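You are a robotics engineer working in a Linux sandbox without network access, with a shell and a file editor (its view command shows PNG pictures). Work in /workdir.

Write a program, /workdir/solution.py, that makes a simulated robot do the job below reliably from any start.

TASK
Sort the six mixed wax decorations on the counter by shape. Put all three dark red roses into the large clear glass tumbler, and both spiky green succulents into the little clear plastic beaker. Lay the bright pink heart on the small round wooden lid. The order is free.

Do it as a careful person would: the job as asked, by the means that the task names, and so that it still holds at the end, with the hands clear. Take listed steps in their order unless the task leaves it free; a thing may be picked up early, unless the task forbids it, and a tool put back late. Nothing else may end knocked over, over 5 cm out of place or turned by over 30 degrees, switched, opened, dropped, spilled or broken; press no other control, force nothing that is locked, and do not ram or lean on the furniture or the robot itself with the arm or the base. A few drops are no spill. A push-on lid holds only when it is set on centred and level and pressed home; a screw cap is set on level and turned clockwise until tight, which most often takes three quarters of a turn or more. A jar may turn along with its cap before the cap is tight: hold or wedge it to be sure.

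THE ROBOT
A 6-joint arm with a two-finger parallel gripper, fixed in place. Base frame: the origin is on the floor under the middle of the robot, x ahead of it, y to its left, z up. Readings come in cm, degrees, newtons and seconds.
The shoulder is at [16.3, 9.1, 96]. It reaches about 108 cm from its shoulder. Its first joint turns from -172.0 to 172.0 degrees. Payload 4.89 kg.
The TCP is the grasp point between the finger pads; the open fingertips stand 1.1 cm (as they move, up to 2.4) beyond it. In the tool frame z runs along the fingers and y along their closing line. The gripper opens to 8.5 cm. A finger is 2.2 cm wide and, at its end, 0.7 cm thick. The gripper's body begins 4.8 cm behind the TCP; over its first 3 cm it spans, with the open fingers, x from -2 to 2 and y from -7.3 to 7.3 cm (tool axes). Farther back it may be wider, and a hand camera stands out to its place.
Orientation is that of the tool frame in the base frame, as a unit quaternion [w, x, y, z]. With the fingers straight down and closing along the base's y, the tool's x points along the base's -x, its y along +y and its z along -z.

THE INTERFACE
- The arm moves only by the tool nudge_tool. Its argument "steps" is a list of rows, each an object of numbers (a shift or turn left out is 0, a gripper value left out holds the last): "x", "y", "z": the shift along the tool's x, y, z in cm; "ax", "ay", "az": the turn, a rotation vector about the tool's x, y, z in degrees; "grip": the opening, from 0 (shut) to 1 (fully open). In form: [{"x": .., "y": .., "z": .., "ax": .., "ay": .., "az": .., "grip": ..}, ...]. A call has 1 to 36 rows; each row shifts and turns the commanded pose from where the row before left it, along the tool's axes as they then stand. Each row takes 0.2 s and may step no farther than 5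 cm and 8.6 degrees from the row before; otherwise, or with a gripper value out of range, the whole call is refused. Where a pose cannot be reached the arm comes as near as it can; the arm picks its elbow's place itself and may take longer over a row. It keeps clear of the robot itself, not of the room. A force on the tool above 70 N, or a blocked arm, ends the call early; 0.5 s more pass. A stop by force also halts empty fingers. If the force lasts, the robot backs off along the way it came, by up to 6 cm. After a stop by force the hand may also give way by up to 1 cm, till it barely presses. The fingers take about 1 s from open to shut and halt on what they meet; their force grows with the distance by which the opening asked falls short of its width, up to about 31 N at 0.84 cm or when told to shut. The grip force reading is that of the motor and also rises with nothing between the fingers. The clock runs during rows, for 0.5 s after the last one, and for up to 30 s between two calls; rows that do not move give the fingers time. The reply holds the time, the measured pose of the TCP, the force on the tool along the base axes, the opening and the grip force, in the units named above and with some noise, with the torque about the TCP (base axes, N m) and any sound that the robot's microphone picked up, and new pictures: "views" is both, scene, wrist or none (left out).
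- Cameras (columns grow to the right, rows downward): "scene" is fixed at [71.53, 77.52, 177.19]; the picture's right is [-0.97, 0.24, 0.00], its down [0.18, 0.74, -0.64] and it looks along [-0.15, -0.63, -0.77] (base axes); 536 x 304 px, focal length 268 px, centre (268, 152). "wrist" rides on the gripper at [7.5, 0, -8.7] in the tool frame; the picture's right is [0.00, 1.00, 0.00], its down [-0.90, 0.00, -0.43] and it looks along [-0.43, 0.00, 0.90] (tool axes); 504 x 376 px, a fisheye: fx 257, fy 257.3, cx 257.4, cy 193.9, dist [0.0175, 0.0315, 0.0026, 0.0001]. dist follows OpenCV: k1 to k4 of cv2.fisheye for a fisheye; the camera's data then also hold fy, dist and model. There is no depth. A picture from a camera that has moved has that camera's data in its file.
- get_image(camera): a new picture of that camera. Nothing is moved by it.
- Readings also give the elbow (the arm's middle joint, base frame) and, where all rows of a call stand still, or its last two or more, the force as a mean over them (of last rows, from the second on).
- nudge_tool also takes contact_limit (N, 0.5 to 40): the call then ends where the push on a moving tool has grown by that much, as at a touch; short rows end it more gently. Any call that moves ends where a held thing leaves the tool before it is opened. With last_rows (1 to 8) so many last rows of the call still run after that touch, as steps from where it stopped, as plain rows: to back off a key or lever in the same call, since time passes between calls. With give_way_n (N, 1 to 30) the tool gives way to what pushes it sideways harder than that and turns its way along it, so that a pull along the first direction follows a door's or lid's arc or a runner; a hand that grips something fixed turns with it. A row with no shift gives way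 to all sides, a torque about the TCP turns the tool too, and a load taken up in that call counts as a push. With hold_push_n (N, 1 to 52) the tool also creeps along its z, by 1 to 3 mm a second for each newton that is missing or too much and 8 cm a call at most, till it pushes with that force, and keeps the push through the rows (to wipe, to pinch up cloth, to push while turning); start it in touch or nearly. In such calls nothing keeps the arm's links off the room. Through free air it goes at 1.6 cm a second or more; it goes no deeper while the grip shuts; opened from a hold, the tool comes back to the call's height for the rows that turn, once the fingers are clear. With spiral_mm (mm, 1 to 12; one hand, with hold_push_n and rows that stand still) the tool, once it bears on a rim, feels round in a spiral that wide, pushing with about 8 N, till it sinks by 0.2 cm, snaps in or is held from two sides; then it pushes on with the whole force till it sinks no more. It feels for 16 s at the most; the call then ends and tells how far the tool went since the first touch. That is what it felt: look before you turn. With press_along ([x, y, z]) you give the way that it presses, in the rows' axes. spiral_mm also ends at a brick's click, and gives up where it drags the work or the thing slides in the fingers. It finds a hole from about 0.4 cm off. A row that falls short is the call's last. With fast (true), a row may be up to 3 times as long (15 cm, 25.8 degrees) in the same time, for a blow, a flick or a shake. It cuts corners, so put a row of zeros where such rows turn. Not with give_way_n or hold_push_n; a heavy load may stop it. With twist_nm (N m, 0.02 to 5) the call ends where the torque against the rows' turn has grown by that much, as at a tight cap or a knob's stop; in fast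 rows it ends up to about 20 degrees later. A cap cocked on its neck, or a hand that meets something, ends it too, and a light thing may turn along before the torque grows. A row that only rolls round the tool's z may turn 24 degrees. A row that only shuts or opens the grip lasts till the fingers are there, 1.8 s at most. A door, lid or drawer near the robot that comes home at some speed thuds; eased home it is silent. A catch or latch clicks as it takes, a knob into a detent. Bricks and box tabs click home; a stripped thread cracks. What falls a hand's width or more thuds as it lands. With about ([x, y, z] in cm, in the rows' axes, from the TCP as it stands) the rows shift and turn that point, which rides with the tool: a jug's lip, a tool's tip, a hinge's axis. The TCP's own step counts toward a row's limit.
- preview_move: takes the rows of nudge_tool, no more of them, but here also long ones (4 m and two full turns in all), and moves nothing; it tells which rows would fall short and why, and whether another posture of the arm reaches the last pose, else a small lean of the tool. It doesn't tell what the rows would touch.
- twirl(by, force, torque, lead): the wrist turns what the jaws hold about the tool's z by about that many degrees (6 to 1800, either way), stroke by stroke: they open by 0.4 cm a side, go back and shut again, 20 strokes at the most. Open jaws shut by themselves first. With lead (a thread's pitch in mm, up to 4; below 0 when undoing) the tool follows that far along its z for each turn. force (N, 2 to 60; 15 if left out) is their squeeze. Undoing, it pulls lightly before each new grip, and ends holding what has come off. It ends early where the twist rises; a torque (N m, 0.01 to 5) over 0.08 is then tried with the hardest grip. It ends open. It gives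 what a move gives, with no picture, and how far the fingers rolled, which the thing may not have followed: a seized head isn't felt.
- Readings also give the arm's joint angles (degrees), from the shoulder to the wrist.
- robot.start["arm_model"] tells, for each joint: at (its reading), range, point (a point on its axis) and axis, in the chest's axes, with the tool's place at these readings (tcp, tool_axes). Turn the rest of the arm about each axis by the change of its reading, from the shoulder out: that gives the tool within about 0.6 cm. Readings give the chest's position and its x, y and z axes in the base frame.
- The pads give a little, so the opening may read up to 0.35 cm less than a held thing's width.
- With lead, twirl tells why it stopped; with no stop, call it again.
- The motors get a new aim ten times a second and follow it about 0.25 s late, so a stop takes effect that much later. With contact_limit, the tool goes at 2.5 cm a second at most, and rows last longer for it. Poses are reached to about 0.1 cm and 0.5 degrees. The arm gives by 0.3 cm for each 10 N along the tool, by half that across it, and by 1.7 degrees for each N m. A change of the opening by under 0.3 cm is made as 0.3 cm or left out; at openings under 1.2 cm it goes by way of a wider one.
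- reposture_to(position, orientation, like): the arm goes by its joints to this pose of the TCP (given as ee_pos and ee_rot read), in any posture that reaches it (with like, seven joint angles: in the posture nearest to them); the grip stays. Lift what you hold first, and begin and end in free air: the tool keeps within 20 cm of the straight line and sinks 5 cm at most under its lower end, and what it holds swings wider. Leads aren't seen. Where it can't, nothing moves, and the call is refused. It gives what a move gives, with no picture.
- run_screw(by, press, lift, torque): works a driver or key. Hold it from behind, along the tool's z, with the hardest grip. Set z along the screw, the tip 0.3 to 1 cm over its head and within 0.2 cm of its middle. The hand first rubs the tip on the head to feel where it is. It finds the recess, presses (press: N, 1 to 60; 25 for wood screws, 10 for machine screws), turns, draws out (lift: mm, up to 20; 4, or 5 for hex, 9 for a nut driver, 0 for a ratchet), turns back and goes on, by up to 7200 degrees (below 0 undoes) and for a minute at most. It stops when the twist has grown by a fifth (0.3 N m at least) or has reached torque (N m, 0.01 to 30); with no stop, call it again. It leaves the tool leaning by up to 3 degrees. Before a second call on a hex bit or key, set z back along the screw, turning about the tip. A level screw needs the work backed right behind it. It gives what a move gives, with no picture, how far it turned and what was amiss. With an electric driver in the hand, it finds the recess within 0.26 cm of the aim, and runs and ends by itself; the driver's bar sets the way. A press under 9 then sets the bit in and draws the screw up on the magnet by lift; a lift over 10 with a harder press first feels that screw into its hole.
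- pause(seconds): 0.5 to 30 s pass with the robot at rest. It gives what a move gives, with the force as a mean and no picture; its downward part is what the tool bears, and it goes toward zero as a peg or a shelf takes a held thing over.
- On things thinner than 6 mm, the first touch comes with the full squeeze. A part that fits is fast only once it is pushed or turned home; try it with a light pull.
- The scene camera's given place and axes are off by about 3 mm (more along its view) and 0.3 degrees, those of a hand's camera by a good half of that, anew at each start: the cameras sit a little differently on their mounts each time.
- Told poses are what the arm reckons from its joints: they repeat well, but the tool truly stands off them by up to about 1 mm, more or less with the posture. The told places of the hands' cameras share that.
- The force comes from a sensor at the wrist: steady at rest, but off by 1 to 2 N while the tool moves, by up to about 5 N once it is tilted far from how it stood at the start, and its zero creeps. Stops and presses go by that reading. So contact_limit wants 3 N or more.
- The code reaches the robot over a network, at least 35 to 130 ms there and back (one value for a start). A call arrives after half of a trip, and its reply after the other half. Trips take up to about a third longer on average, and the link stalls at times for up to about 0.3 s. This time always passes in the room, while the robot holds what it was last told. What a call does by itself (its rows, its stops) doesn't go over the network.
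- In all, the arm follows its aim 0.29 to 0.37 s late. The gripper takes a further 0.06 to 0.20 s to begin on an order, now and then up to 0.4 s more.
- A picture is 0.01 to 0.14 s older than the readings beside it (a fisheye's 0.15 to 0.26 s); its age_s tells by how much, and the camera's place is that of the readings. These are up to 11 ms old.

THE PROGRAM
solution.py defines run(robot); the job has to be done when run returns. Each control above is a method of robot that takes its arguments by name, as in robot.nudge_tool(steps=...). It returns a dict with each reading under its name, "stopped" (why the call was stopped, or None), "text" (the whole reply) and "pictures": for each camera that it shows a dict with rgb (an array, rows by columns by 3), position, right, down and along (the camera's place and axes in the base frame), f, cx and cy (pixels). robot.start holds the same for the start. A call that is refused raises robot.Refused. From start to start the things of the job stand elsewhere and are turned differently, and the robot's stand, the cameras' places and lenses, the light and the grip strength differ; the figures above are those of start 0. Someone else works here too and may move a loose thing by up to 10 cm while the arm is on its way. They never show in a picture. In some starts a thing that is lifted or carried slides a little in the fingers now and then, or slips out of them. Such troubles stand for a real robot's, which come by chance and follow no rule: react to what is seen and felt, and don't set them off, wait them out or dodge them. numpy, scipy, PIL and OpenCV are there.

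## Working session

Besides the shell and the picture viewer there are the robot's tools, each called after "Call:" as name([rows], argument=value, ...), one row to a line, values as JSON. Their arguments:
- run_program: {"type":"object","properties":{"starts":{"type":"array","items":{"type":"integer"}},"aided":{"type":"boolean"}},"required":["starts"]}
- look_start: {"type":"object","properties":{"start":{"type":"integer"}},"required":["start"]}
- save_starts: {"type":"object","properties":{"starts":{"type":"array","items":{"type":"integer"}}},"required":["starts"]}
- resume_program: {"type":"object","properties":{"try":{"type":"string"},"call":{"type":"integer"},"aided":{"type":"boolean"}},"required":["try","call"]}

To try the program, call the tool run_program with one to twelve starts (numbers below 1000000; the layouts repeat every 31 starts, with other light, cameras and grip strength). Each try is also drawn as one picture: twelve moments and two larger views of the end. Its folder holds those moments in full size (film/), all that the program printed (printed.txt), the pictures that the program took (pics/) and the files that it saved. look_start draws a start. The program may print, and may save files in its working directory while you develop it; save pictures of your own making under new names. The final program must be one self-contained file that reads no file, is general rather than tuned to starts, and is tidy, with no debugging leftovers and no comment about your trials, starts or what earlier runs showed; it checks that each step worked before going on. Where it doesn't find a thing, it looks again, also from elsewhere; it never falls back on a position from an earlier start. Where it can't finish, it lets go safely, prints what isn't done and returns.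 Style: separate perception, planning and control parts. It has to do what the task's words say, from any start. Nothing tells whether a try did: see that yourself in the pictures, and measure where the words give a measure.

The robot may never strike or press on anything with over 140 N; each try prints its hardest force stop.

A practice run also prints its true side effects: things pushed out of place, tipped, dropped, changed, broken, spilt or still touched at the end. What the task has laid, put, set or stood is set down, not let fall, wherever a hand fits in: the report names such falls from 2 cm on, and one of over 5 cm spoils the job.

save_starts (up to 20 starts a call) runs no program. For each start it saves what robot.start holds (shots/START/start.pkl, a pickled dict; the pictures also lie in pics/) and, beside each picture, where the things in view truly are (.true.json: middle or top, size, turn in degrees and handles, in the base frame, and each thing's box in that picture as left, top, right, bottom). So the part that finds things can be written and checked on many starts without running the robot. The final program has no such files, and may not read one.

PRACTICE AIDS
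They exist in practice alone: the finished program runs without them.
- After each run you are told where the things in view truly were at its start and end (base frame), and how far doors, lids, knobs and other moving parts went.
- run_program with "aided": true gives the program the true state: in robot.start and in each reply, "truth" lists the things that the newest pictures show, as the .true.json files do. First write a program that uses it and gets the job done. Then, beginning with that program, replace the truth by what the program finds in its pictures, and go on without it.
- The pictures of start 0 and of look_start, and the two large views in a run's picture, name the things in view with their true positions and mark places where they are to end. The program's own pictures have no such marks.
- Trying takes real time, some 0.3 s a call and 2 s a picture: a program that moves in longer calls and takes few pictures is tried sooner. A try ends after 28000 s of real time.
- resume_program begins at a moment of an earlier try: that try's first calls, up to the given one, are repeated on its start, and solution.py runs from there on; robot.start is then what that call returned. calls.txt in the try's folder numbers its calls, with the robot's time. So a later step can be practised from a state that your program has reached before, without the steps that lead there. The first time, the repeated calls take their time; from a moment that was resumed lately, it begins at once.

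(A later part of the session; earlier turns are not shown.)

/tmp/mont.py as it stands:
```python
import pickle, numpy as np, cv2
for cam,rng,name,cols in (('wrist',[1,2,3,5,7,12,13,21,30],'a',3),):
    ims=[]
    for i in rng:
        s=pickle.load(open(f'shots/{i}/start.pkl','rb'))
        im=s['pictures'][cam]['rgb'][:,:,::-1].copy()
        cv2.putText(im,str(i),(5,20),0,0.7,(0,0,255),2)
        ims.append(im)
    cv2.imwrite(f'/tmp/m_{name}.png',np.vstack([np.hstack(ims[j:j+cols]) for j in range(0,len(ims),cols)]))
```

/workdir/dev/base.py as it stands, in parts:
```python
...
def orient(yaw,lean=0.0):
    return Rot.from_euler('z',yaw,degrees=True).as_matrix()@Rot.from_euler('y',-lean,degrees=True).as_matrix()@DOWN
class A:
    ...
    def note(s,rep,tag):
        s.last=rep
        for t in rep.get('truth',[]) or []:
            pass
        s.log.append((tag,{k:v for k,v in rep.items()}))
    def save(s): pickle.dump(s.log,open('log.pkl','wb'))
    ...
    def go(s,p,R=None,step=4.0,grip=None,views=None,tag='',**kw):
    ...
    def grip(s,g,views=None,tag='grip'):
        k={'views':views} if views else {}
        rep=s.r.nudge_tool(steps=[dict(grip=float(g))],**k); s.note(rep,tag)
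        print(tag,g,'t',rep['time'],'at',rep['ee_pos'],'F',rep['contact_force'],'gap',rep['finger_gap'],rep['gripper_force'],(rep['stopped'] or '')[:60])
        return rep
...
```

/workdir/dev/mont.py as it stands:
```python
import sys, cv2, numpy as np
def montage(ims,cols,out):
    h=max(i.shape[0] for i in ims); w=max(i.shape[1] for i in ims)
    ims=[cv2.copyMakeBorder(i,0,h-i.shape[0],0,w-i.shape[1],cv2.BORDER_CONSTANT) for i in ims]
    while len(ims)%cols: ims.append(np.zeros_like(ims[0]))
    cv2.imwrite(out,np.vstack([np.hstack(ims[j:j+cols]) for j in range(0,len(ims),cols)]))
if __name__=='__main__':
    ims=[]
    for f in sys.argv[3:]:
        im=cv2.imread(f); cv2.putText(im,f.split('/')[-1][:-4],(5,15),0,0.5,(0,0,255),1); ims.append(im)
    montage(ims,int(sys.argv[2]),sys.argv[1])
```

Call:
run_program(starts=[0,1], aided=true)

```text
start 0: the program ran to its end; ended at 84 s after 66 calls; force stops 0; side effects: none; picture: runs/007_start0/film.png
truly, at the start (base frame, cm): wax rose middle [51.7, 25.8, 93.0], turned -1.0 degrees; candle glass middle [60.0, 5.8, 95.6], turned 169.0 degrees; wax rose middle [52.8, 18.8, 93.0], turned -98.0 degrees; wax rose middle [58.1, 30.6, 92.9], turned 126.0 degrees; wax succulent middle [57.3, 24.7, 93.2], turned -97.0 degrees; plastic beaker middle [83.1, 8.9, 94.2], turned -72.0 degrees; wax succulent middle [58.0, 18.9, 93.1], turned 140.0 degrees; wax heart middle [51.5, 31.0, 92.7], turned 162.0 degrees; wooden candle lid middle [77.9, 47.6, 91.7], turned 13.0 degrees
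truly, at the end (base frame, cm): wax rose middle [51.7, 25.8, 93.0], turned -2.0 degrees; candle glass middle [60.0, 5.8, 95.6], turned 169.0 degrees; wax rose middle [52.8, 18.8, 93.0], turned -98.0 degrees; wax succulent middle [57.3, 24.7, 93.2], turned -97.0 degrees; plastic beaker middle [83.1, 8.9, 94.2], turned -72.0 degrees; wax succulent middle [58.0, 18.9, 93.1], turned 140.0 degrees; wax heart middle [51.5, 31.0, 92.7], turned 162.0 degrees; wooden candle lid middle [77.9, 47.6, 91.7], turned 13.0 degrees; number two cork trivet middle [56.0, 25.0, 91.5], turned -90.0 degrees; wick tin middle [90.3, 23.6, 94.0], turned -90.0 degrees; decoration mould middle [75.3, -7.4, 92.1], turned -78.0 degrees
truly, parts that move: left wax counter cupboard door turns from 0 (shut) to 94 (open) degrees: 0 at the start, 0 to 0 on the way, 0 at the end
.2 Fz 0.2 t 12.7
ask 3.60 gap 3.64 force 0.0 Fz 0.1 t 13.8
ask 3.05 gap 3.04 force 0.1 Fz 0.1 t 14.9
ask 3.60 gap 3.64 force 0.1 Fz 0.4 t 16.0
ask 3.00 gap 3.04 force 0.0 Fz 0.4 t 17.1
ask 3.60 gap 3.64 force 0.0 Fz 0.2 t 18.1
ask 2.95 gap 2.96 force 0.3 Fz 0.1 t 19.5
ask 3.60 gap 3.64 force 0.0 Fz 0.4 t 20.5
ask 2.90 gap 2.96 force 0.2 Fz 0.6 t 21.6
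ask 3.60 gap 3.64 force 0.0 Fz 0.3 t 22.9
ask 2.85 gap 2.92 force 2.2 Fz 0.4 t 24.0
ask 3.60 gap 3.60 force 0.1 Fz 0.5 t 25.1
ask 2.80 gap 2.92 force 2.4 Fz 0.2 t 26.2
ask 3.60 gap 3.56 force 0.0 Fz 0.2 t 27.3
ask 2.75 gap 2.92 force 3.1 Fz 0.5 t 28.4
ask 3.60 gap 3.56 force 0.0 Fz 0.5 t 29.4
ask 2.70 gap 2.92 force 4.8 Fz 0.5 t 30.5
ask 3.60 gap 3.64 force 0.0 Fz 0.4 t 31.6
ask 2.65 gap 2.92 force 6.2 Fz 0.6 t 32.7
ask 3.60 gap 3.64 force 0.2 Fz 0.2 t 33.8
ask 2.60 gap 2.92 force 6.1 Fz 0.5 t 34.9
ask 3.60 gap 3.64 force 0.0 Fz 0.3 t 36.0
ask 2.55 gap 2.92 force 8.4 Fz 0.6 t 37.2
ask 3.60 gap 3.60 force 0.1 Fz 0.4 t 38.3
ask 2.50 gap 2.92 force 8.9 Fz 0.7 t 39.6
ask 3.60 gap 3.60 force 0.1 Fz 0.5 t 40.7
ask 2.45 gap 2.92 force 11.5 Fz 0.3 t 42.0
ask 3.60 gap 3.60 force 0.1 Fz 0.6 t 43.1
ask 2.40 gap 2.92 force 12.3 Fz 0.7 t 44.4
ask 3.60 gap 3.60 force 0.0 Fz 0.5 t 45.9
ask 2.35 gap 2.92 force 14.6 Fz 0.4 t 47.2
ask 3.60 gap 3.56 force 0.1 Fz 0.6 t 48.3
ask 2.30 gap 2.92 force 15.4 Fz 0.4 t 49.6
ask 3.60 gap 3.56 force 0.0 Fz 0.4 t 50.9
ask 2.25 gap 2.92 force 18.2 Fz 0.3 t 52.8
ask 3.60 gap 3.64 force 0.1 Fz 0.2 t 53.9
ask 2.20 gap 2.92 force 18.1 Fz 0.6 t 55.2
ask 3.60 gap 3.64 force 0.0 Fz 0.6 t 56.5
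ask 2.15 gap 2.92 force 18.7 Fz 0.5 t 58.4
ask 3.60 gap 3.64 force 0.1 Fz 0.4 t 60.0
ask 2.10 gap 2.88 force 21.3 Fz 0.4 t 62.3
ask 3.60 gap 3.64 force 0.1 Fz 0.6 t 64.2
ask 2.05 gap 2.88 force 24.0 Fz 0.2 t 66.1
ask 3.60 gap 3.64 force 0.1 Fz 0.2 t 67.2
ask 2.00 gap 2.88 force 26.0 Fz 2.8 t 68.5
ask 3.60 gap 3.60 force 0.1 Fz 0.7 t 69.8
small steps
ask 3.30 gap 3.32 force 0.1 Fz 0.3 t 71.3
ask 3.20 gap 3.32 force 0.0 Fz 0.5 t 72.2
ask 3.10 gap 3.00 force 0.0 Fz 0.6 t 73.7
ask 3.00 gap 3.00 force 0.0 Fz 0.7 t 74.5
ask 2.90 gap 3.00 force 0.1 Fz 0.5 t 75.5
ask 2.80 gap 2.92 force 4.5 Fz 0.7 t 76.9
ask 2.70 gap 2.92 force 3.3 Fz 0.5 t 77.9
ask 2.60 gap 2.88 force 7.7 Fz 0.9 t 79.0
ask 2.50 gap 2.88 force 9.0 Fz 0.6 t 80.4
ask 2.40 gap 2.88 force 11.3 Fz 0.5 t 82.0
ask 4.50 gap 4.56 force 0.0 Fz 0.2 t 83.2
lift t 84.3 aim [ 51.7  25.8 102. ] at [51.67, 25.84, 102.16] rot err 0.0 F [-0.3, -0.1, 0.1] gap 4.56 0.1

start 1: the program ran to its end; ended at 85 s after 66 calls; force stops 0; side effects: none; picture: runs/007_start1/film.png
truly, at the start (base frame, cm): wax rose middle [59.5, 37.5, 93.0], turned 58.0 degrees; candle glass middle [68.5, 0.7, 95.6], turned -2.0 degrees; wax rose middle [64.1, 24.4, 93.0], turned -90.0 degrees; wax rose middle [54.1, 31.1, 92.9], turned 57.0 degrees; wax succulent middle [57.7, 24.4, 93.2], turned -90.0 degrees; plastic beaker middle [54.4, -3.5, 94.2], turned -156.0 degrees; wax succulent middle [64.6, 28.8, 93.1], turned 98.0 degrees; wax heart middle [58.5, 28.8, 92.7], turned -2.0 degrees; wooden candle lid middle [68.8, 53.9, 91.7], turned -17.0 degrees
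truly, at the end (base frame, cm): wax rose middle [59.5, 37.6, 93.0], turned 62.0 degrees; candle glass middle [68.5, 0.7, 95.6], turned -2.0 degrees; wax rose middle [64.1, 24.4, 93.0], turned -90.0 degrees; wax rose middle [54.1, 31.1, 92.9], turned 57.0 degrees; wax succulent middle [57.7, 24.4, 93.2], turned -90.0 degrees; plastic beaker middle [54.4, -3.5, 94.2], turned -156.0 degrees; wax succulent middle [64.6, 28.8, 93.1], turned 98.0 degrees; wax heart middle [58.5, 28.8, 92.7], turned -2.0 degrees; wooden candle lid middle [68.8, 53.9, 91.7], turned -17.0 degrees; number two cork trivet middle [60.9, 30.0, 91.5], turned -90.0 degrees; wick tin middle [90.3, 28.6, 94.0], turned -90.0 degrees; soy wax slab middle [76.2, 75.6, 96.4], turned -93.0 degrees; soy wax slab middle [76.2, 75.6, 92.8], turned -82.0 degrees
truly, parts that move: top wax counter drawer slides from 0 (shut) to 475 (open) mm: 0 at the start, 0 to 0 on the way, 0 at the end; left wax counter cupboard door turns from 0 (shut) to 94 (open) degrees: 0 at the start, 0 to 0 on the way, 0 at the end
.0 Fz 0.5 t 12.4
ask 3.60 gap 3.64 force 0.0 Fz 0.4 t 13.5
ask 3.05 gap 3.04 force 0.0 Fz 0.6 t 14.6
ask 3.60 gap 3.64 force 0.1 Fz 0.5 t 15.7
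ask 3.00 gap 3.04 force 0.1 Fz 0.4 t 16.8
ask 3.60 gap 3.64 force 0.1 Fz 0.5 t 17.8
ask 2.95 gap 2.92 force 0.0 Fz 1.0 t 18.9
ask 3.60 gap 3.64 force 0.0 Fz 0.5 t 20.0
ask 2.90 gap 2.92 force 0.1 Fz 0.6 t 21.1
ask 3.60 gap 3.64 force 0.0 Fz 0.9 t 22.2
ask 2.85 gap 2.84 force 1.0 Fz 0.7 t 23.5
ask 3.60 gap 3.64 force 0.1 Fz 0.4 t 24.8
ask 2.80 gap 2.84 force 0.2 Fz 0.6 t 26.1
ask 3.60 gap 3.64 force 0.1 Fz 0.4 t 27.1
ask 2.75 gap 2.84 force 1.6 Fz 0.3 t 28.2
ask 3.60 gap 3.60 force 0.0 Fz 0.6 t 29.5
ask 2.70 gap 2.84 force 3.2 Fz 0.6 t 31.0
ask 3.60 gap 3.56 force 0.0 Fz 0.4 t 32.1
ask 2.65 gap 2.84 force 5.5 Fz 0.6 t 34.0
ask 3.60 gap 3.64 force 0.1 Fz 0.5 t 35.1
ask 2.60 gap 2.84 force 8.3 Fz 0.5 t 36.2
ask 3.60 gap 3.60 force 0.1 Fz 0.4 t 37.3
ask 2.55 gap 2.84 force 7.3 Fz 0.8 t 38.6
ask 3.60 gap 3.60 force 0.0 Fz 0.2 t 39.9
ask 2.50 gap 2.84 force 9.9 Fz 0.7 t 41.2
ask 3.60 gap 3.60 force 0.1 Fz 0.6 t 42.5
ask 2.45 gap 2.80 force 14.3 Fz 0.6 t 43.5
ask 3.60 gap 3.68 force 0.0 Fz 0.4 t 44.8
ask 2.40 gap 2.80 force 14.4 Fz 0.6 t 46.1
ask 3.60 gap 3.68 force 0.0 Fz 0.7 t 47.2
ask 2.35 gap 2.80 force 21.0 Fz 1.1 t 48.5
ask 3.60 gap 3.64 force 0.1 Fz 0.6 t 49.8
ask 2.30 gap 2.80 force 22.2 Fz 0.6 t 51.0
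ask 3.60 gap 3.64 force 0.1 Fz 0.8 t 52.1
ask 2.25 gap 2.80 force 22.6 Fz 0.5 t 54.1
ask 3.60 gap 3.64 force 0.0 Fz 0.5 t 55.4
ask 2.20 gap 2.80 force 23.4 Fz 0.4 t 57.3
ask 3.60 gap 3.64 force 0.1 Fz 0.6 t 58.6
ask 2.15 gap 2.80 force 23.8 Fz 0.9 t 60.6
ask 3.60 gap 3.64 force 0.1 Fz 0.7 t 61.7
ask 2.10 gap 2.76 force 30.1 Fz 3.0 t 63.0
ask 3.60 gap 3.60 force 0.1 Fz 0.7 t 64.5
ask 2.05 gap 2.72 force 35.5 Fz 3.1 t 66.4
ask 3.60 gap 3.64 force 0.1 Fz 0.6 t 67.5
ask 2.00 gap 2.72 force 36.0 Fz 0.7 t 69.4
ask 3.60 gap 3.60 force 0.0 Fz 0.4 t 70.5
small steps
ask 3.30 gap 3.32 force 0.0 Fz 0.3 t 72.0
ask 3.20 gap 3.32 force 0.0 Fz 0.5 t 72.9
ask 3.10 gap 3.00 force 0.1 Fz 0.1 t 74.5
ask 3.00 gap 3.00 force 0.0 Fz 0.5 t 75.3
ask 2.90 gap 3.00 force 0.0 Fz 0.6 t 76.2
ask 2.80 gap 2.76 force 0.7 Fz 0.5 t 77.8
ask 2.70 gap 2.76 force 1.0 Fz 0.6 t 78.6
ask 2.60 gap 2.76 force 4.6 Fz 0.7 t 79.7
ask 2.50 gap 2.76 force 9.5 Fz 0.4 t 80.8
ask 2.40 gap 2.72 force 10.7 Fz 0.7 t 82.3
ask 4.50 gap 4.52 force 0.0 Fz 0.3 t 83.6
lift t 84.7 aim [ 59.5  37.5 102. ] at [59.44, 37.49, 102.03] rot err 0.11 F [0.2, -0.3, 0.0] gap 4.52 0.0
```

```bash
cd /workdir; cat >> dev/base.py <<'E'
    def jaws(s,w,views=None):
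        k={'views':views} if views else {}
        rep=s.r.nudge_tool(steps=[dict(grip=float(np.clip(w/8.5,0,1)))],**k); s.note(rep,'jaws')
        print('   ask %.2f gap %.2f force %.1f Fz %.1f t %.1f'%(w,rep['finger_gap'],rep['gripper_force'],rep['contact_force'][2],rep['time']))
        return rep
    def pinch(s,w,short=0.3):
        while w>1.25:
            rep=s.jaws(w)
            if rep['gripper_force']>2.0 and rep['finger_gap']>w+0.06: break
            w-=0.31
        g=rep['finger_gap']
        if abs(g-w-short)>0.06:
            s.jaws(g+0.15+0.0); rep=s.jaws(g-short)
        return rep
E
cat dev/base.py > solution.py; cat >> solution.py <<'E'
def run(robot):
    a=A(robot)
    T=robot.start['truth']
    def get(n): return [np.array(t['centre']) for t in T if t['name']==n]
    try:
        a.go([58,20,112],orient(0),tag='over')
        b=get('plastic beaker')[0]
        g=get('candle glass')[0]
        for s in get('wax succulent'):
            a.go([a.cp[0],a.cp[1],103],tag='up')
            a.go([s[0],s[1],103],orient(0),grip=5/8.5,tag='succ')
            a.go([s[0],s[1],92+0.5+2.35],orient(0),step=3,tag='tip')
            a.pinch(3.7)
            a.go([s[0],s[1],103],tag='lift')
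            a.go([b[0],b[1],103],tag='carry')
            rep=a.go([b[0],b[1],97.3+2.35+0.1],step=1,tag='down',views='wrist')
            a.jaws(rep['finger_gap']+0.4,views='wrist')
        for i,s in enumerate(get('wax rose')):
            a.go([a.cp[0],a.cp[1],104],tag='up')
            a.go([s[0],s[1],104],orient(0),grip=4.5/8.5,tag='rose')
            a.go([s[0],s[1],92+0.35+2.4],orient(0),step=3,tag='tip')
            a.pinch(3.2)
            a.go([s[0],s[1],104],tag='lift',views='wrist')
            a.go([g[0],g[1],104],tag='carry')
            rep=a.go([g[0],g[1],98.6],step=1,tag='down',views='wrist')
            a.jaws(rep['finger_gap']+0.5,views='wrist')
        s=get('wax heart')[0]; l=get('wooden candle lid')[0]
        a.go([a.cp[0],a.cp[1],104],tag='up')
        a.go([s[0],s[1],104],orient(-18),grip=4.5/8.5,tag='heart')
        a.go([s[0],s[1],92+0.3+2.4],step=3,tag='tip')
        a.pinch(3.0)
        a.go([s[0],s[1],100],tag='lift')
        a.go([l[0],l[1],100],tag='carry')
        rep=a.go([l[0],l[1],95.3],step=1,tag='down')
        a.grip(4/8.5)
        a.go([l[0],l[1],102],tag='up',views='both')
        a.go([b[0]-4,b[1],106],orient(0,10),grip=1,tag='up',views='both')
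        a.go([g[0]+4,g[1],108],orient(0,0),tag='up',views='both')
    finally: a.save()
E
```

```text
(no output)
```

Call:
run_program(starts=[0], aided=true)

```text
start 0: the program ran to its end; ended at 114 s after 74 calls; force stops 0; side effects: none; picture: runs/008_start0/film.png
truly, at the start (base frame, cm): wax rose middle [51.7, 25.8, 93.0], turned -1.0 degrees; candle glass middle [60.0, 5.8, 95.6], turned 169.0 degrees; wax rose middle [52.8, 18.8, 93.0], turned -98.0 degrees; wax rose middle [58.1, 30.6, 92.9], turned 126.0 degrees; wax succulent middle [57.3, 24.7, 93.2], turned -97.0 degrees; plastic beaker middle [83.1, 8.9, 94.2], turned -72.0 degrees; wax succulent middle [58.0, 18.9, 93.1], turned 140.0 degrees; wax heart middle [51.5, 31.0, 92.7], turned 162.0 degrees; wooden candle lid middle [77.9, 47.6, 91.7], turned 13.0 degrees
truly, at the end (base frame, cm): wax rose middle [60.0, 5.8, 93.4], turned -3.0 degrees; candle glass middle [60.0, 5.8, 95.6], turned 169.0 degrees; wax rose middle [60.0, 5.8, 95.4], turned -103.0 degrees; wax rose middle [60.0, 5.8, 97.3], turned 124.0 degrees; wax succulent middle [83.1, 8.9, 92.6], turned -101.0 degrees; plastic beaker middle [83.2, 8.9, 94.2], turned -72.0 degrees; wax succulent middle [83.6, 8.8, 94.9], turned 144.0 degrees; wax heart middle [51.6, 31.0, 92.7], turned 162.0 degrees; wooden candle lid middle [77.9, 47.6, 91.7], turned 13.0 degrees; decoration mould middle [75.3, -7.4, 92.1], turned -78.0 degrees; number two cork trivet middle [56.0, 25.0, 91.5], turned -90.0 degrees; candle wick middle [90.3, 22.0, 97.3], turned -90.0 degrees; wick tin middle [90.3, 23.6, 94.0], turned -90.0 degrees
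truly, parts that move: left wax counter cupboard door turns from 0 (shut) to 94 (open) degrees: 0 at the start, 0 to 0 on the way, 0 at the end
, -0.6] gap 2.32 8.4 
down t 65.1 aim [60.   5.8 98.6] at [59.96, 5.87, 98.65] rot err 0.11 F [0.1, -0.1, -0.6] gap 2.32 8.6 
   ask 2.82 gap 2.80 force 0.0 Fz -0.5 t 66.2
up t 67.3 aim [ 60.    5.8 104. ] at [59.93, 5.9, 104.11] rot err 0.0 F [0.2, -0.3, -0.2] gap 2.8 0.1 
rose t 70.2 aim [ 58.1  30.6 104. ] at [58.09, 30.66, 104.1] rot err 0.11 F [0.2, -0.5, -0.2] gap 4.48 0.0 
tip t 71.7 aim [58.1  30.6  94.75] at [58.19, 30.58, 94.87] rot err 0.11 F [0.2, -0.6, 0.4] gap 4.48 0.1 
   ask 3.20 gap 3.20 force 0.0 Fz 0.3 t 73.8
   ask 2.89 gap 2.88 force 0.0 Fz 0.4 t 75.3
   ask 2.58 gap 2.60 force 0.1 Fz 0.1 t 76.8
   ask 2.27 gap 2.32 force 0.1 Fz 0.1 t 78.4
   ask 1.96 gap 2.28 force 8.9 Fz 0.0 t 79.7
lift t 81.0 aim [ 58.1  30.6 104. ] at [58.04, 30.68, 104.18] rot err 0.0 F [0.2, -0.6, 0.0] gap 2.28 8.7 
carry t 83.1 aim [ 60.    5.8 104. ] at [59.98, 5.87, 104.08] rot err 0.23 F [0.1, 0.1, 0.1] gap 2.28 8.3 
down t 85.0 aim [60.   5.8 98.6] at [60.05, 5.86, 99.03] rot err 0.23 F [0.3, -0.3, 9.0] gap 2.28 9.1 
   ask 2.78 gap 2.76 force 0.1 Fz 0.3 t 86.9
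up t 88.0 aim [ 60.    5.8 104. ] at [59.94, 5.89, 104.08] rot err 0.0 F [0.2, 0.4, -0.5] gap 2.76 0.2 
heart t 90.1 aim [ 51.5  31.  104. ] at [51.5, 31.15, 104.1] rot err 0.32 F [0.1, 0.0, -0.1] gap 4.48 0.1 
tip t 91.6 aim [51.5 31.  94.7] at [51.49, 31.08, 94.8] rot err 0.13 F [0.3, 0.6, -0.6] gap 4.48 0.1 
   ask 3.00 gap 2.96 force 0.1 Fz 0.0 t 92.9
   ask 2.69 gap 2.68 force 0.1 Fz 0.0 t 94.4
   ask 2.38 gap 2.44 force 0.9 Fz 2.7 t 95.9
   ask 2.07 gap 1.96 force 21.1 Fz 10.8 t 97.0
   ask 1.76 gap 1.96 force 15.4 Fz 7.5 t 98.3
   ask 2.11 gap 2.08 force 0.5 Fz 0.8 t 99.8
   ask 1.66 gap 2.04 force 0.0 Fz 0.9 t 101.9
lift t 102.8 aim [ 51.5  31.  100. ] at [51.49, 31.06, 98.77] rot err 0.42 F [0.5, 0.0, 0.3] gap 1.68 0.2 stopped in row 2: the held thing left the tool; the commande
carry t 105.3 aim [ 77.9  47.6 100. ] at [77.98, 47.56, 100.15] rot err 0.26 F [-0.2, -0.1, 0.3] gap 1.68 0.0 
down t 107.0 aim [77.9 47.6 95.3] at [77.94, 47.55, 95.49] rot err 0.26 F [0.4, -0.2, 0.4] gap 1.68 0.1 
grip 0.47058823529411764 t 108.3 at [77.94, 47.55, 95.47] F [0.6, -0.3, 0.4] gap 3.96 0.1 
up t 109.3 aim [ 77.9  47.6 102. ] at [77.97, 47.57, 102.23] rot err 0.42 F [0.0, 0.0, 0.0] gap 3.96 0.1 
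up t 112.2 aim [ 79.1   8.9 106. ] at [79.01, 8.82, 106.03] rot err 0.44 F [0.2, -0.2, -0.5] gap 8.52 0.1 
up t 113.7 aim [ 64.    5.8 108. ] at [63.86, 5.74, 107.93] rot err 0.62 F [0.4, 0.2, 0.4] gap 8.52 0.2
```

```bash
cd /workdir; cut -c1-150 runs/008_start0/printed.txt | head -52; P=runs/008_start0/pics; python3 dev/mont.py /tmp/a.png 4 $(ls $P/*wrist.png | tail -16)
```

```text
over t 3.2 aim [ 58.  20. 112.] at [58.0, 20.11, 112.04] rot err 0.11 F [0.1, -0.5, -0.3] gap 8.52 0.0 
up t 4.5 aim [ 58.  20. 103.] at [58.06, 20.1, 103.06] rot err 0.11 F [0.1, -0.1, 0.1] gap 8.52 0.1 
succ t 5.6 aim [ 57.3  24.7 103. ] at [57.37, 24.74, 103.03] rot err 0.16 F [0.1, -0.1, 0.1] gap 5.04 0.1 
tip t 6.9 aim [57.3  24.7  94.85] at [57.38, 24.76, 94.93] rot err 0.11 F [0.6, 0.0, 0.0] gap 5.04 0.1 
   ask 3.70 gap 3.72 force 0.1 Fz -0.5 t 8.1
   ask 3.39 gap 3.44 force 0.0 Fz -0.3 t 9.6
   ask 3.08 gap 3.40 force 17.5 Fz 0.0 t 11.1
lift t 12.4 aim [ 57.3  24.7 103. ] at [57.31, 24.77, 103.06] rot err 0.11 F [0.6, -0.2, -0.5] gap 3.4 17.3 
carry t 14.7 aim [ 83.1   8.9 103. ] at [83.16, 8.91, 103.13] rot err 0.16 F [-0.1, -0.6, -0.1] gap 3.4 18.0 
down t 16.1 aim [83.1   8.9  99.75] at [83.12, 8.95, 99.88] rot err 0.0 F [0.4, -0.3, 0.2] gap 3.4 17.4 
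   ask 3.80 gap 3.84 force 0.1 Fz -0.2 t 17.8
up t 18.8 aim [ 83.1   8.9 103. ] at [83.09, 8.92, 103.05] rot err 0.0 F [0.7, 0.2, 0.3] gap 3.84 0.0 
succ t 20.8 aim [ 58.   18.9 103. ] at [57.92, 18.98, 103.07] rot err 0.11 F [0.2, 0.1, -0.6] gap 5.04 0.1 
tip t 22.1 aim [58.   18.9  94.85] at [58.0, 18.95, 94.95] rot err 0.11 F [0.2, -0.5, 0.3] gap 5.04 0.0 
   ask 3.70 gap 3.76 force 0.0 Fz -0.2 t 23.4
   ask 3.39 gap 3.44 force 0.1 Fz 0.0 t 24.9
   ask 3.08 gap 3.28 force 30.1 Fz -0.1 t 26.4
   ask 3.43 gap 3.40 force 0.1 Fz 0.3 t 27.9
   ask 2.98 gap 3.28 force 17.5 Fz 0.2 t 29.2
lift t 30.5 aim [ 58.   18.9 103. ] at [57.99, 18.95, 103.17] rot err 0.0 F [-0.1, 0.0, -0.3] gap 3.28 17.4 
carry t 32.6 aim [ 83.1   8.9 103. ] at [83.07, 8.95, 103.07] rot err 0.11 F [0.5, -0.1, -0.4] gap 3.28 17.6 
down t 34.0 aim [83.1   8.9  99.75] at [83.14, 8.93, 99.78] rot err 0.0 F [-0.5, -0.2, -0.5] gap 3.28 17.3 
   ask 3.68 gap 3.72 force 0.0 Fz 0.1 t 35.1
up t 36.2 aim [ 83.1   8.9 104. ] at [83.1, 8.93, 104.09] rot err 0.0 F [0.3, 0.2, 0.1] gap 3.72 0.3 
rose t 38.7 aim [ 51.7  25.8 104. ] at [51.63, 25.91, 104.11] rot err 0.26 F [-0.1, -0.2, -0.5] gap 4.52 0.1 
tip t 40.2 aim [51.7  25.8  94.75] at [51.71, 25.8, 94.79] rot err 0.11 F [0.7, 0.0, 0.1] gap 4.52 0.1 
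   ask 3.20 gap 3.24 force 0.0 Fz 0.1 t 41.5
   ask 2.89 gap 2.96 force 0.5 Fz 0.0 t 43.0
   ask 2.58 gap 2.92 force 8.0 Fz 0.4 t 44.1
lift t 45.4 aim [ 51.7  25.8 104. ] at [51.68, 25.85, 104.1] rot err 0.0 F [0.3, -0.5, -0.1] gap 2.92 7.7 
carry t 47.3 aim [ 60.    5.8 104. ] at [60.0, 5.8, 104.12] rot err 0.26 F [0.4, -0.6, -0.4] gap 2.92 8.6 
down t 49.2 aim [60.   5.8 98.6] at [59.99, 5.83, 98.66] rot err 0.11 F [0.0, 0.0, 0.1] gap 2.92 8.2 
   ask 3.42 gap 3.40 force 0.1 Fz 0.1 t 50.3
up t 51.4 aim [ 60.    5.8 104. ] at [59.95, 5.83, 104.08] rot err 0.0 F [0.2, -0.4, -0.3] gap 3.4 0.0 
rose t 52.8 aim [ 52.8  18.8 104. ] at [52.75, 18.95, 104.12] rot err 0.23 F [0.5, -0.3, -0.1] gap 4.52 0.1 
tip t 54.3 aim [52.8  18.8  94.75] at [52.83, 18.89, 94.88] rot err 0.11 F [0.4, -0.2, 0.3] gap 4.52 0.0 
   ask 3.20 gap 3.20 force 0.0 Fz 0.0 t 55.4
   ask 2.89 gap 2.92 force 0.1 Fz 0.1 t 56.9
   ask 2.58 gap 2.60 force 0.0 Fz 0.4 t 57.8
   ask 2.27 gap 2.32 force 0.2 Fz 0.1 t 59.3
   ask 1.96 gap 2.32 force 8.6 Fz 0.3 t 60.4
lift t 61.7 aim [ 52.8  18.8 104. ] at [52.76, 18.89, 104.08] rot err 0.0 F [0.5, -0.4, -0.7] gap 2.32 8.7 
carry t 63.2 aim [ 60.    5.8 104. ] at [59.98, 5.81, 104.05] rot err 0.26 F [0.4, -0.1, -0.6] gap 2.32 8.4 
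down t 65.1 aim [60.   5.8 98.6] at [59.96, 5.87, 98.65] rot err 0.11 F [0.1, -0.1, -0.6] gap 2.32 8.6 
   ask 2.82 gap 2.80 force 0.0 Fz -0.5 t 66.2
up t 67.3 aim [ 60.    5.8 104. ] at [59.93, 5.9, 104.11] rot err 0.0 F [0.2, -0.3, -0.2] gap 2.8 0.1 
rose t 70.2 aim [ 58.1  30.6 104. ] at [58.09, 30.66, 104.1] rot err 0.11 F [0.2, -0.5, -0.2] gap 4.48 0.0 
tip t 71.7 aim [58.1  30.6  94.75] at [58.19, 30.58, 94.87] rot err 0.11 F [0.2, -0.6, 0.4] gap 4.48 0.1 
   ask 3.20 gap 3.20 force 0.0 Fz 0.3 t 73.8
   ask 2.89 gap 2.88 force 0.0 Fz 0.4 t 75.3
   ask 2.58 gap 2.60 force 0.1 Fz 0.1 t 76.8
   ask 2.27 gap 2.32 force 0.1 Fz 0.1 t 78.4
```

View /tmp/a.png

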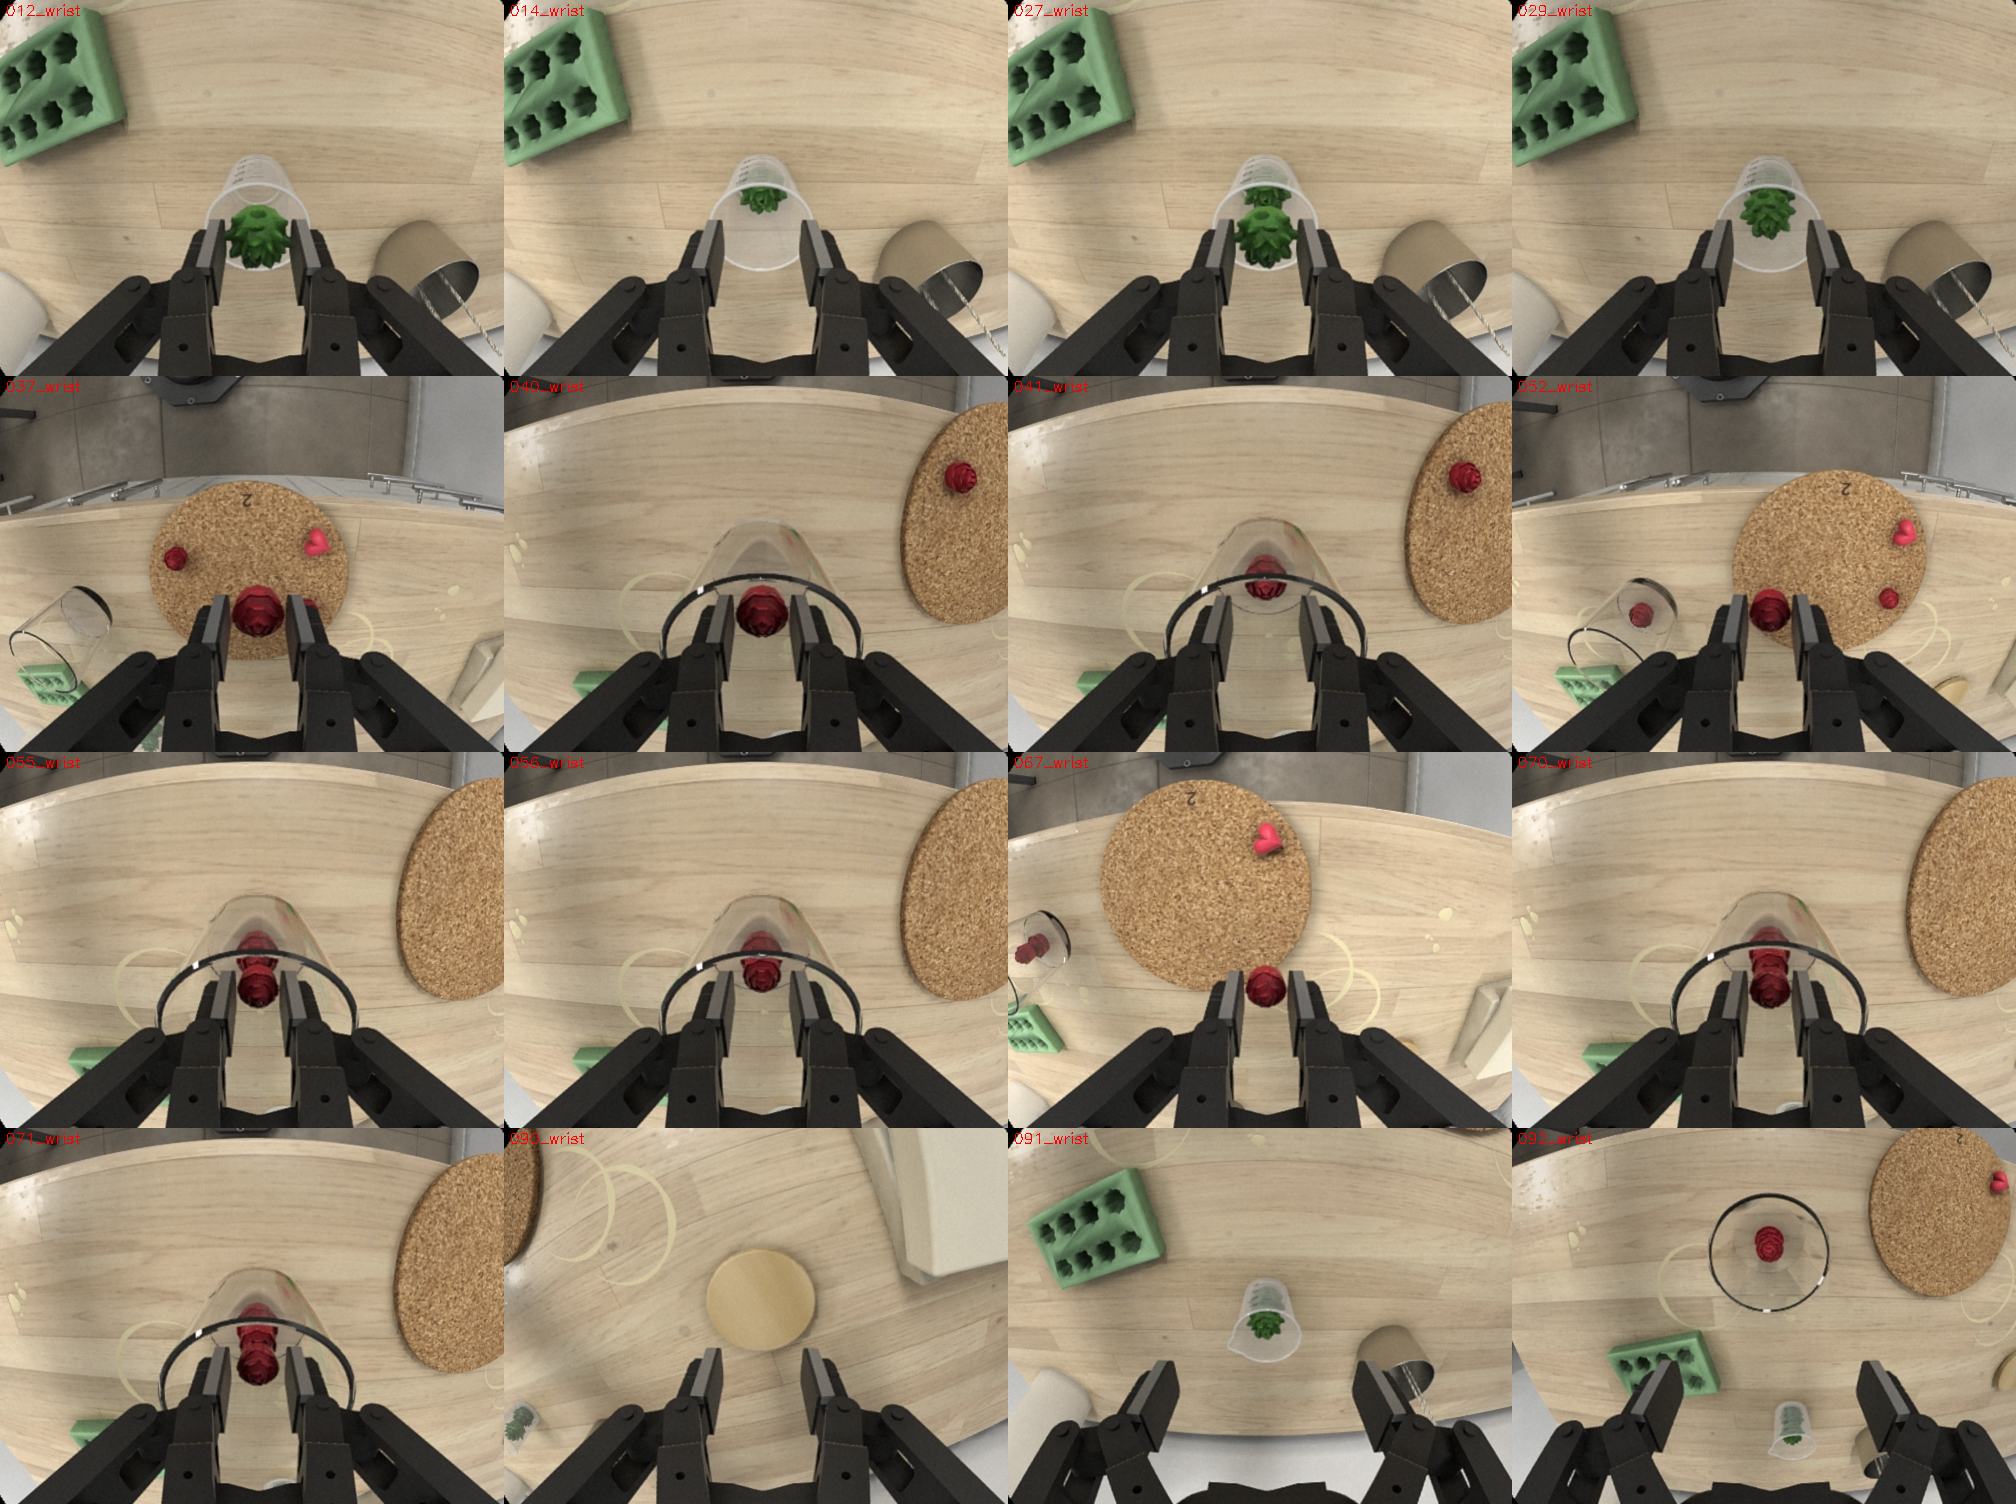

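```bash
cd /workdir; cat >> dev/base.py <<'E'
def span(p,R):
    W=np.array(p)-24.21*R[:,2]-np.array([6,0,96.])
    r=np.hypot(W[0],W[1]); th=np.arctan2(W[1],W[0])-np.arcsin(13.4/r)
    n=np.array([-np.sin(th),np.cos(th),0]); a=np.cross(R[:,2],n); a/=np.linalg.norm(a)
    return np.linalg.norm(W-10*a-13.4*n)
def bearing(p): return np.degrees(np.arctan2(p[1],p[0]-6))
def auto(p,lean=0,dy=0):
    while lean<60:
        R=orient(bearing(p)+dy,lean); W=np.array(p)-24.21*R[:,2]
        if span(p,R)<80.3 and (W[2]<129 or np.hypot(W[0],W[1])<76): break
        lean+=2.5
    return R
def look(a,p,R,tag,views='wrist',grip=None):
    p=np.array(p,float)
    rows=a.rows(p,R,4.0,grip=grip)+[{},{},{}]
    while rows:
        k={'views':views} if len(rows)<=36 else {}
        rep=a.r.nudge_tool(steps=rows[:36],**k); rows=rows[36:]; a.note(rep,tag)
    a.cp,a.cR=a.p,a.R
    print(tag,rep['time'],np.round(p,2),np.round(a.p-p,2),round(np.degrees(np.linalg.norm(Rot.from_matrix(a.R.T@R).as_rotvec())),2),rep['joint angles'],rep['stopped'])
    return rep
E
cat dev/base.py > solution.py; cat >> solution.py <<'E'
def run(robot):
    a=A(robot)
    K={}
    def upd(rep):
        for t in rep['truth']: K[(t['name'],tuple(t['size']))]=np.array(t['centre'])
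    def get(n): return [v for k,v in K.items() if k[0]==n]
    upd(robot.start)
    try:
        c=np.mean(get('wax rose')+get('wax succulent')+get('wax heart'),0)
        b=np.radians(bearing(c)); e=np.array([np.cos(b),np.sin(b),0]); t=np.array([-e[1],e[0],0])
        for s in (0,22,-22):
            p=c-8*e+s*t; p[2]=120
            upd(look(a,p,auto(p,10),'survey'))
        for n,zs in (('candle glass',(109,104.5)),('plastic beaker',(108,102))):
            for z in zs:
                p=get(n)[0].copy(); p[2]=z
                upd(look(a,p,auto(p),n))
            p=p.copy(); p[2]=109; look(a,p,auto(p),'up',views='none')
        p=c.copy(); p[2]=108; upd(look(a,p,auto(p),'trivet'))
        p=get('wax heart')[0].copy(); p[2]=104; upd(look(a,p,auto(p),'heart',grip=0.55))
        p=p.copy(); p[2]=109; look(a,p,auto(p),'up',views='none',grip=1)
        p=get('wooden candle lid')[0].copy(); p[2]=107; upd(look(a,p,auto(p),'lid'))
    finally: a.save()
E
```

```text
(no output)
```

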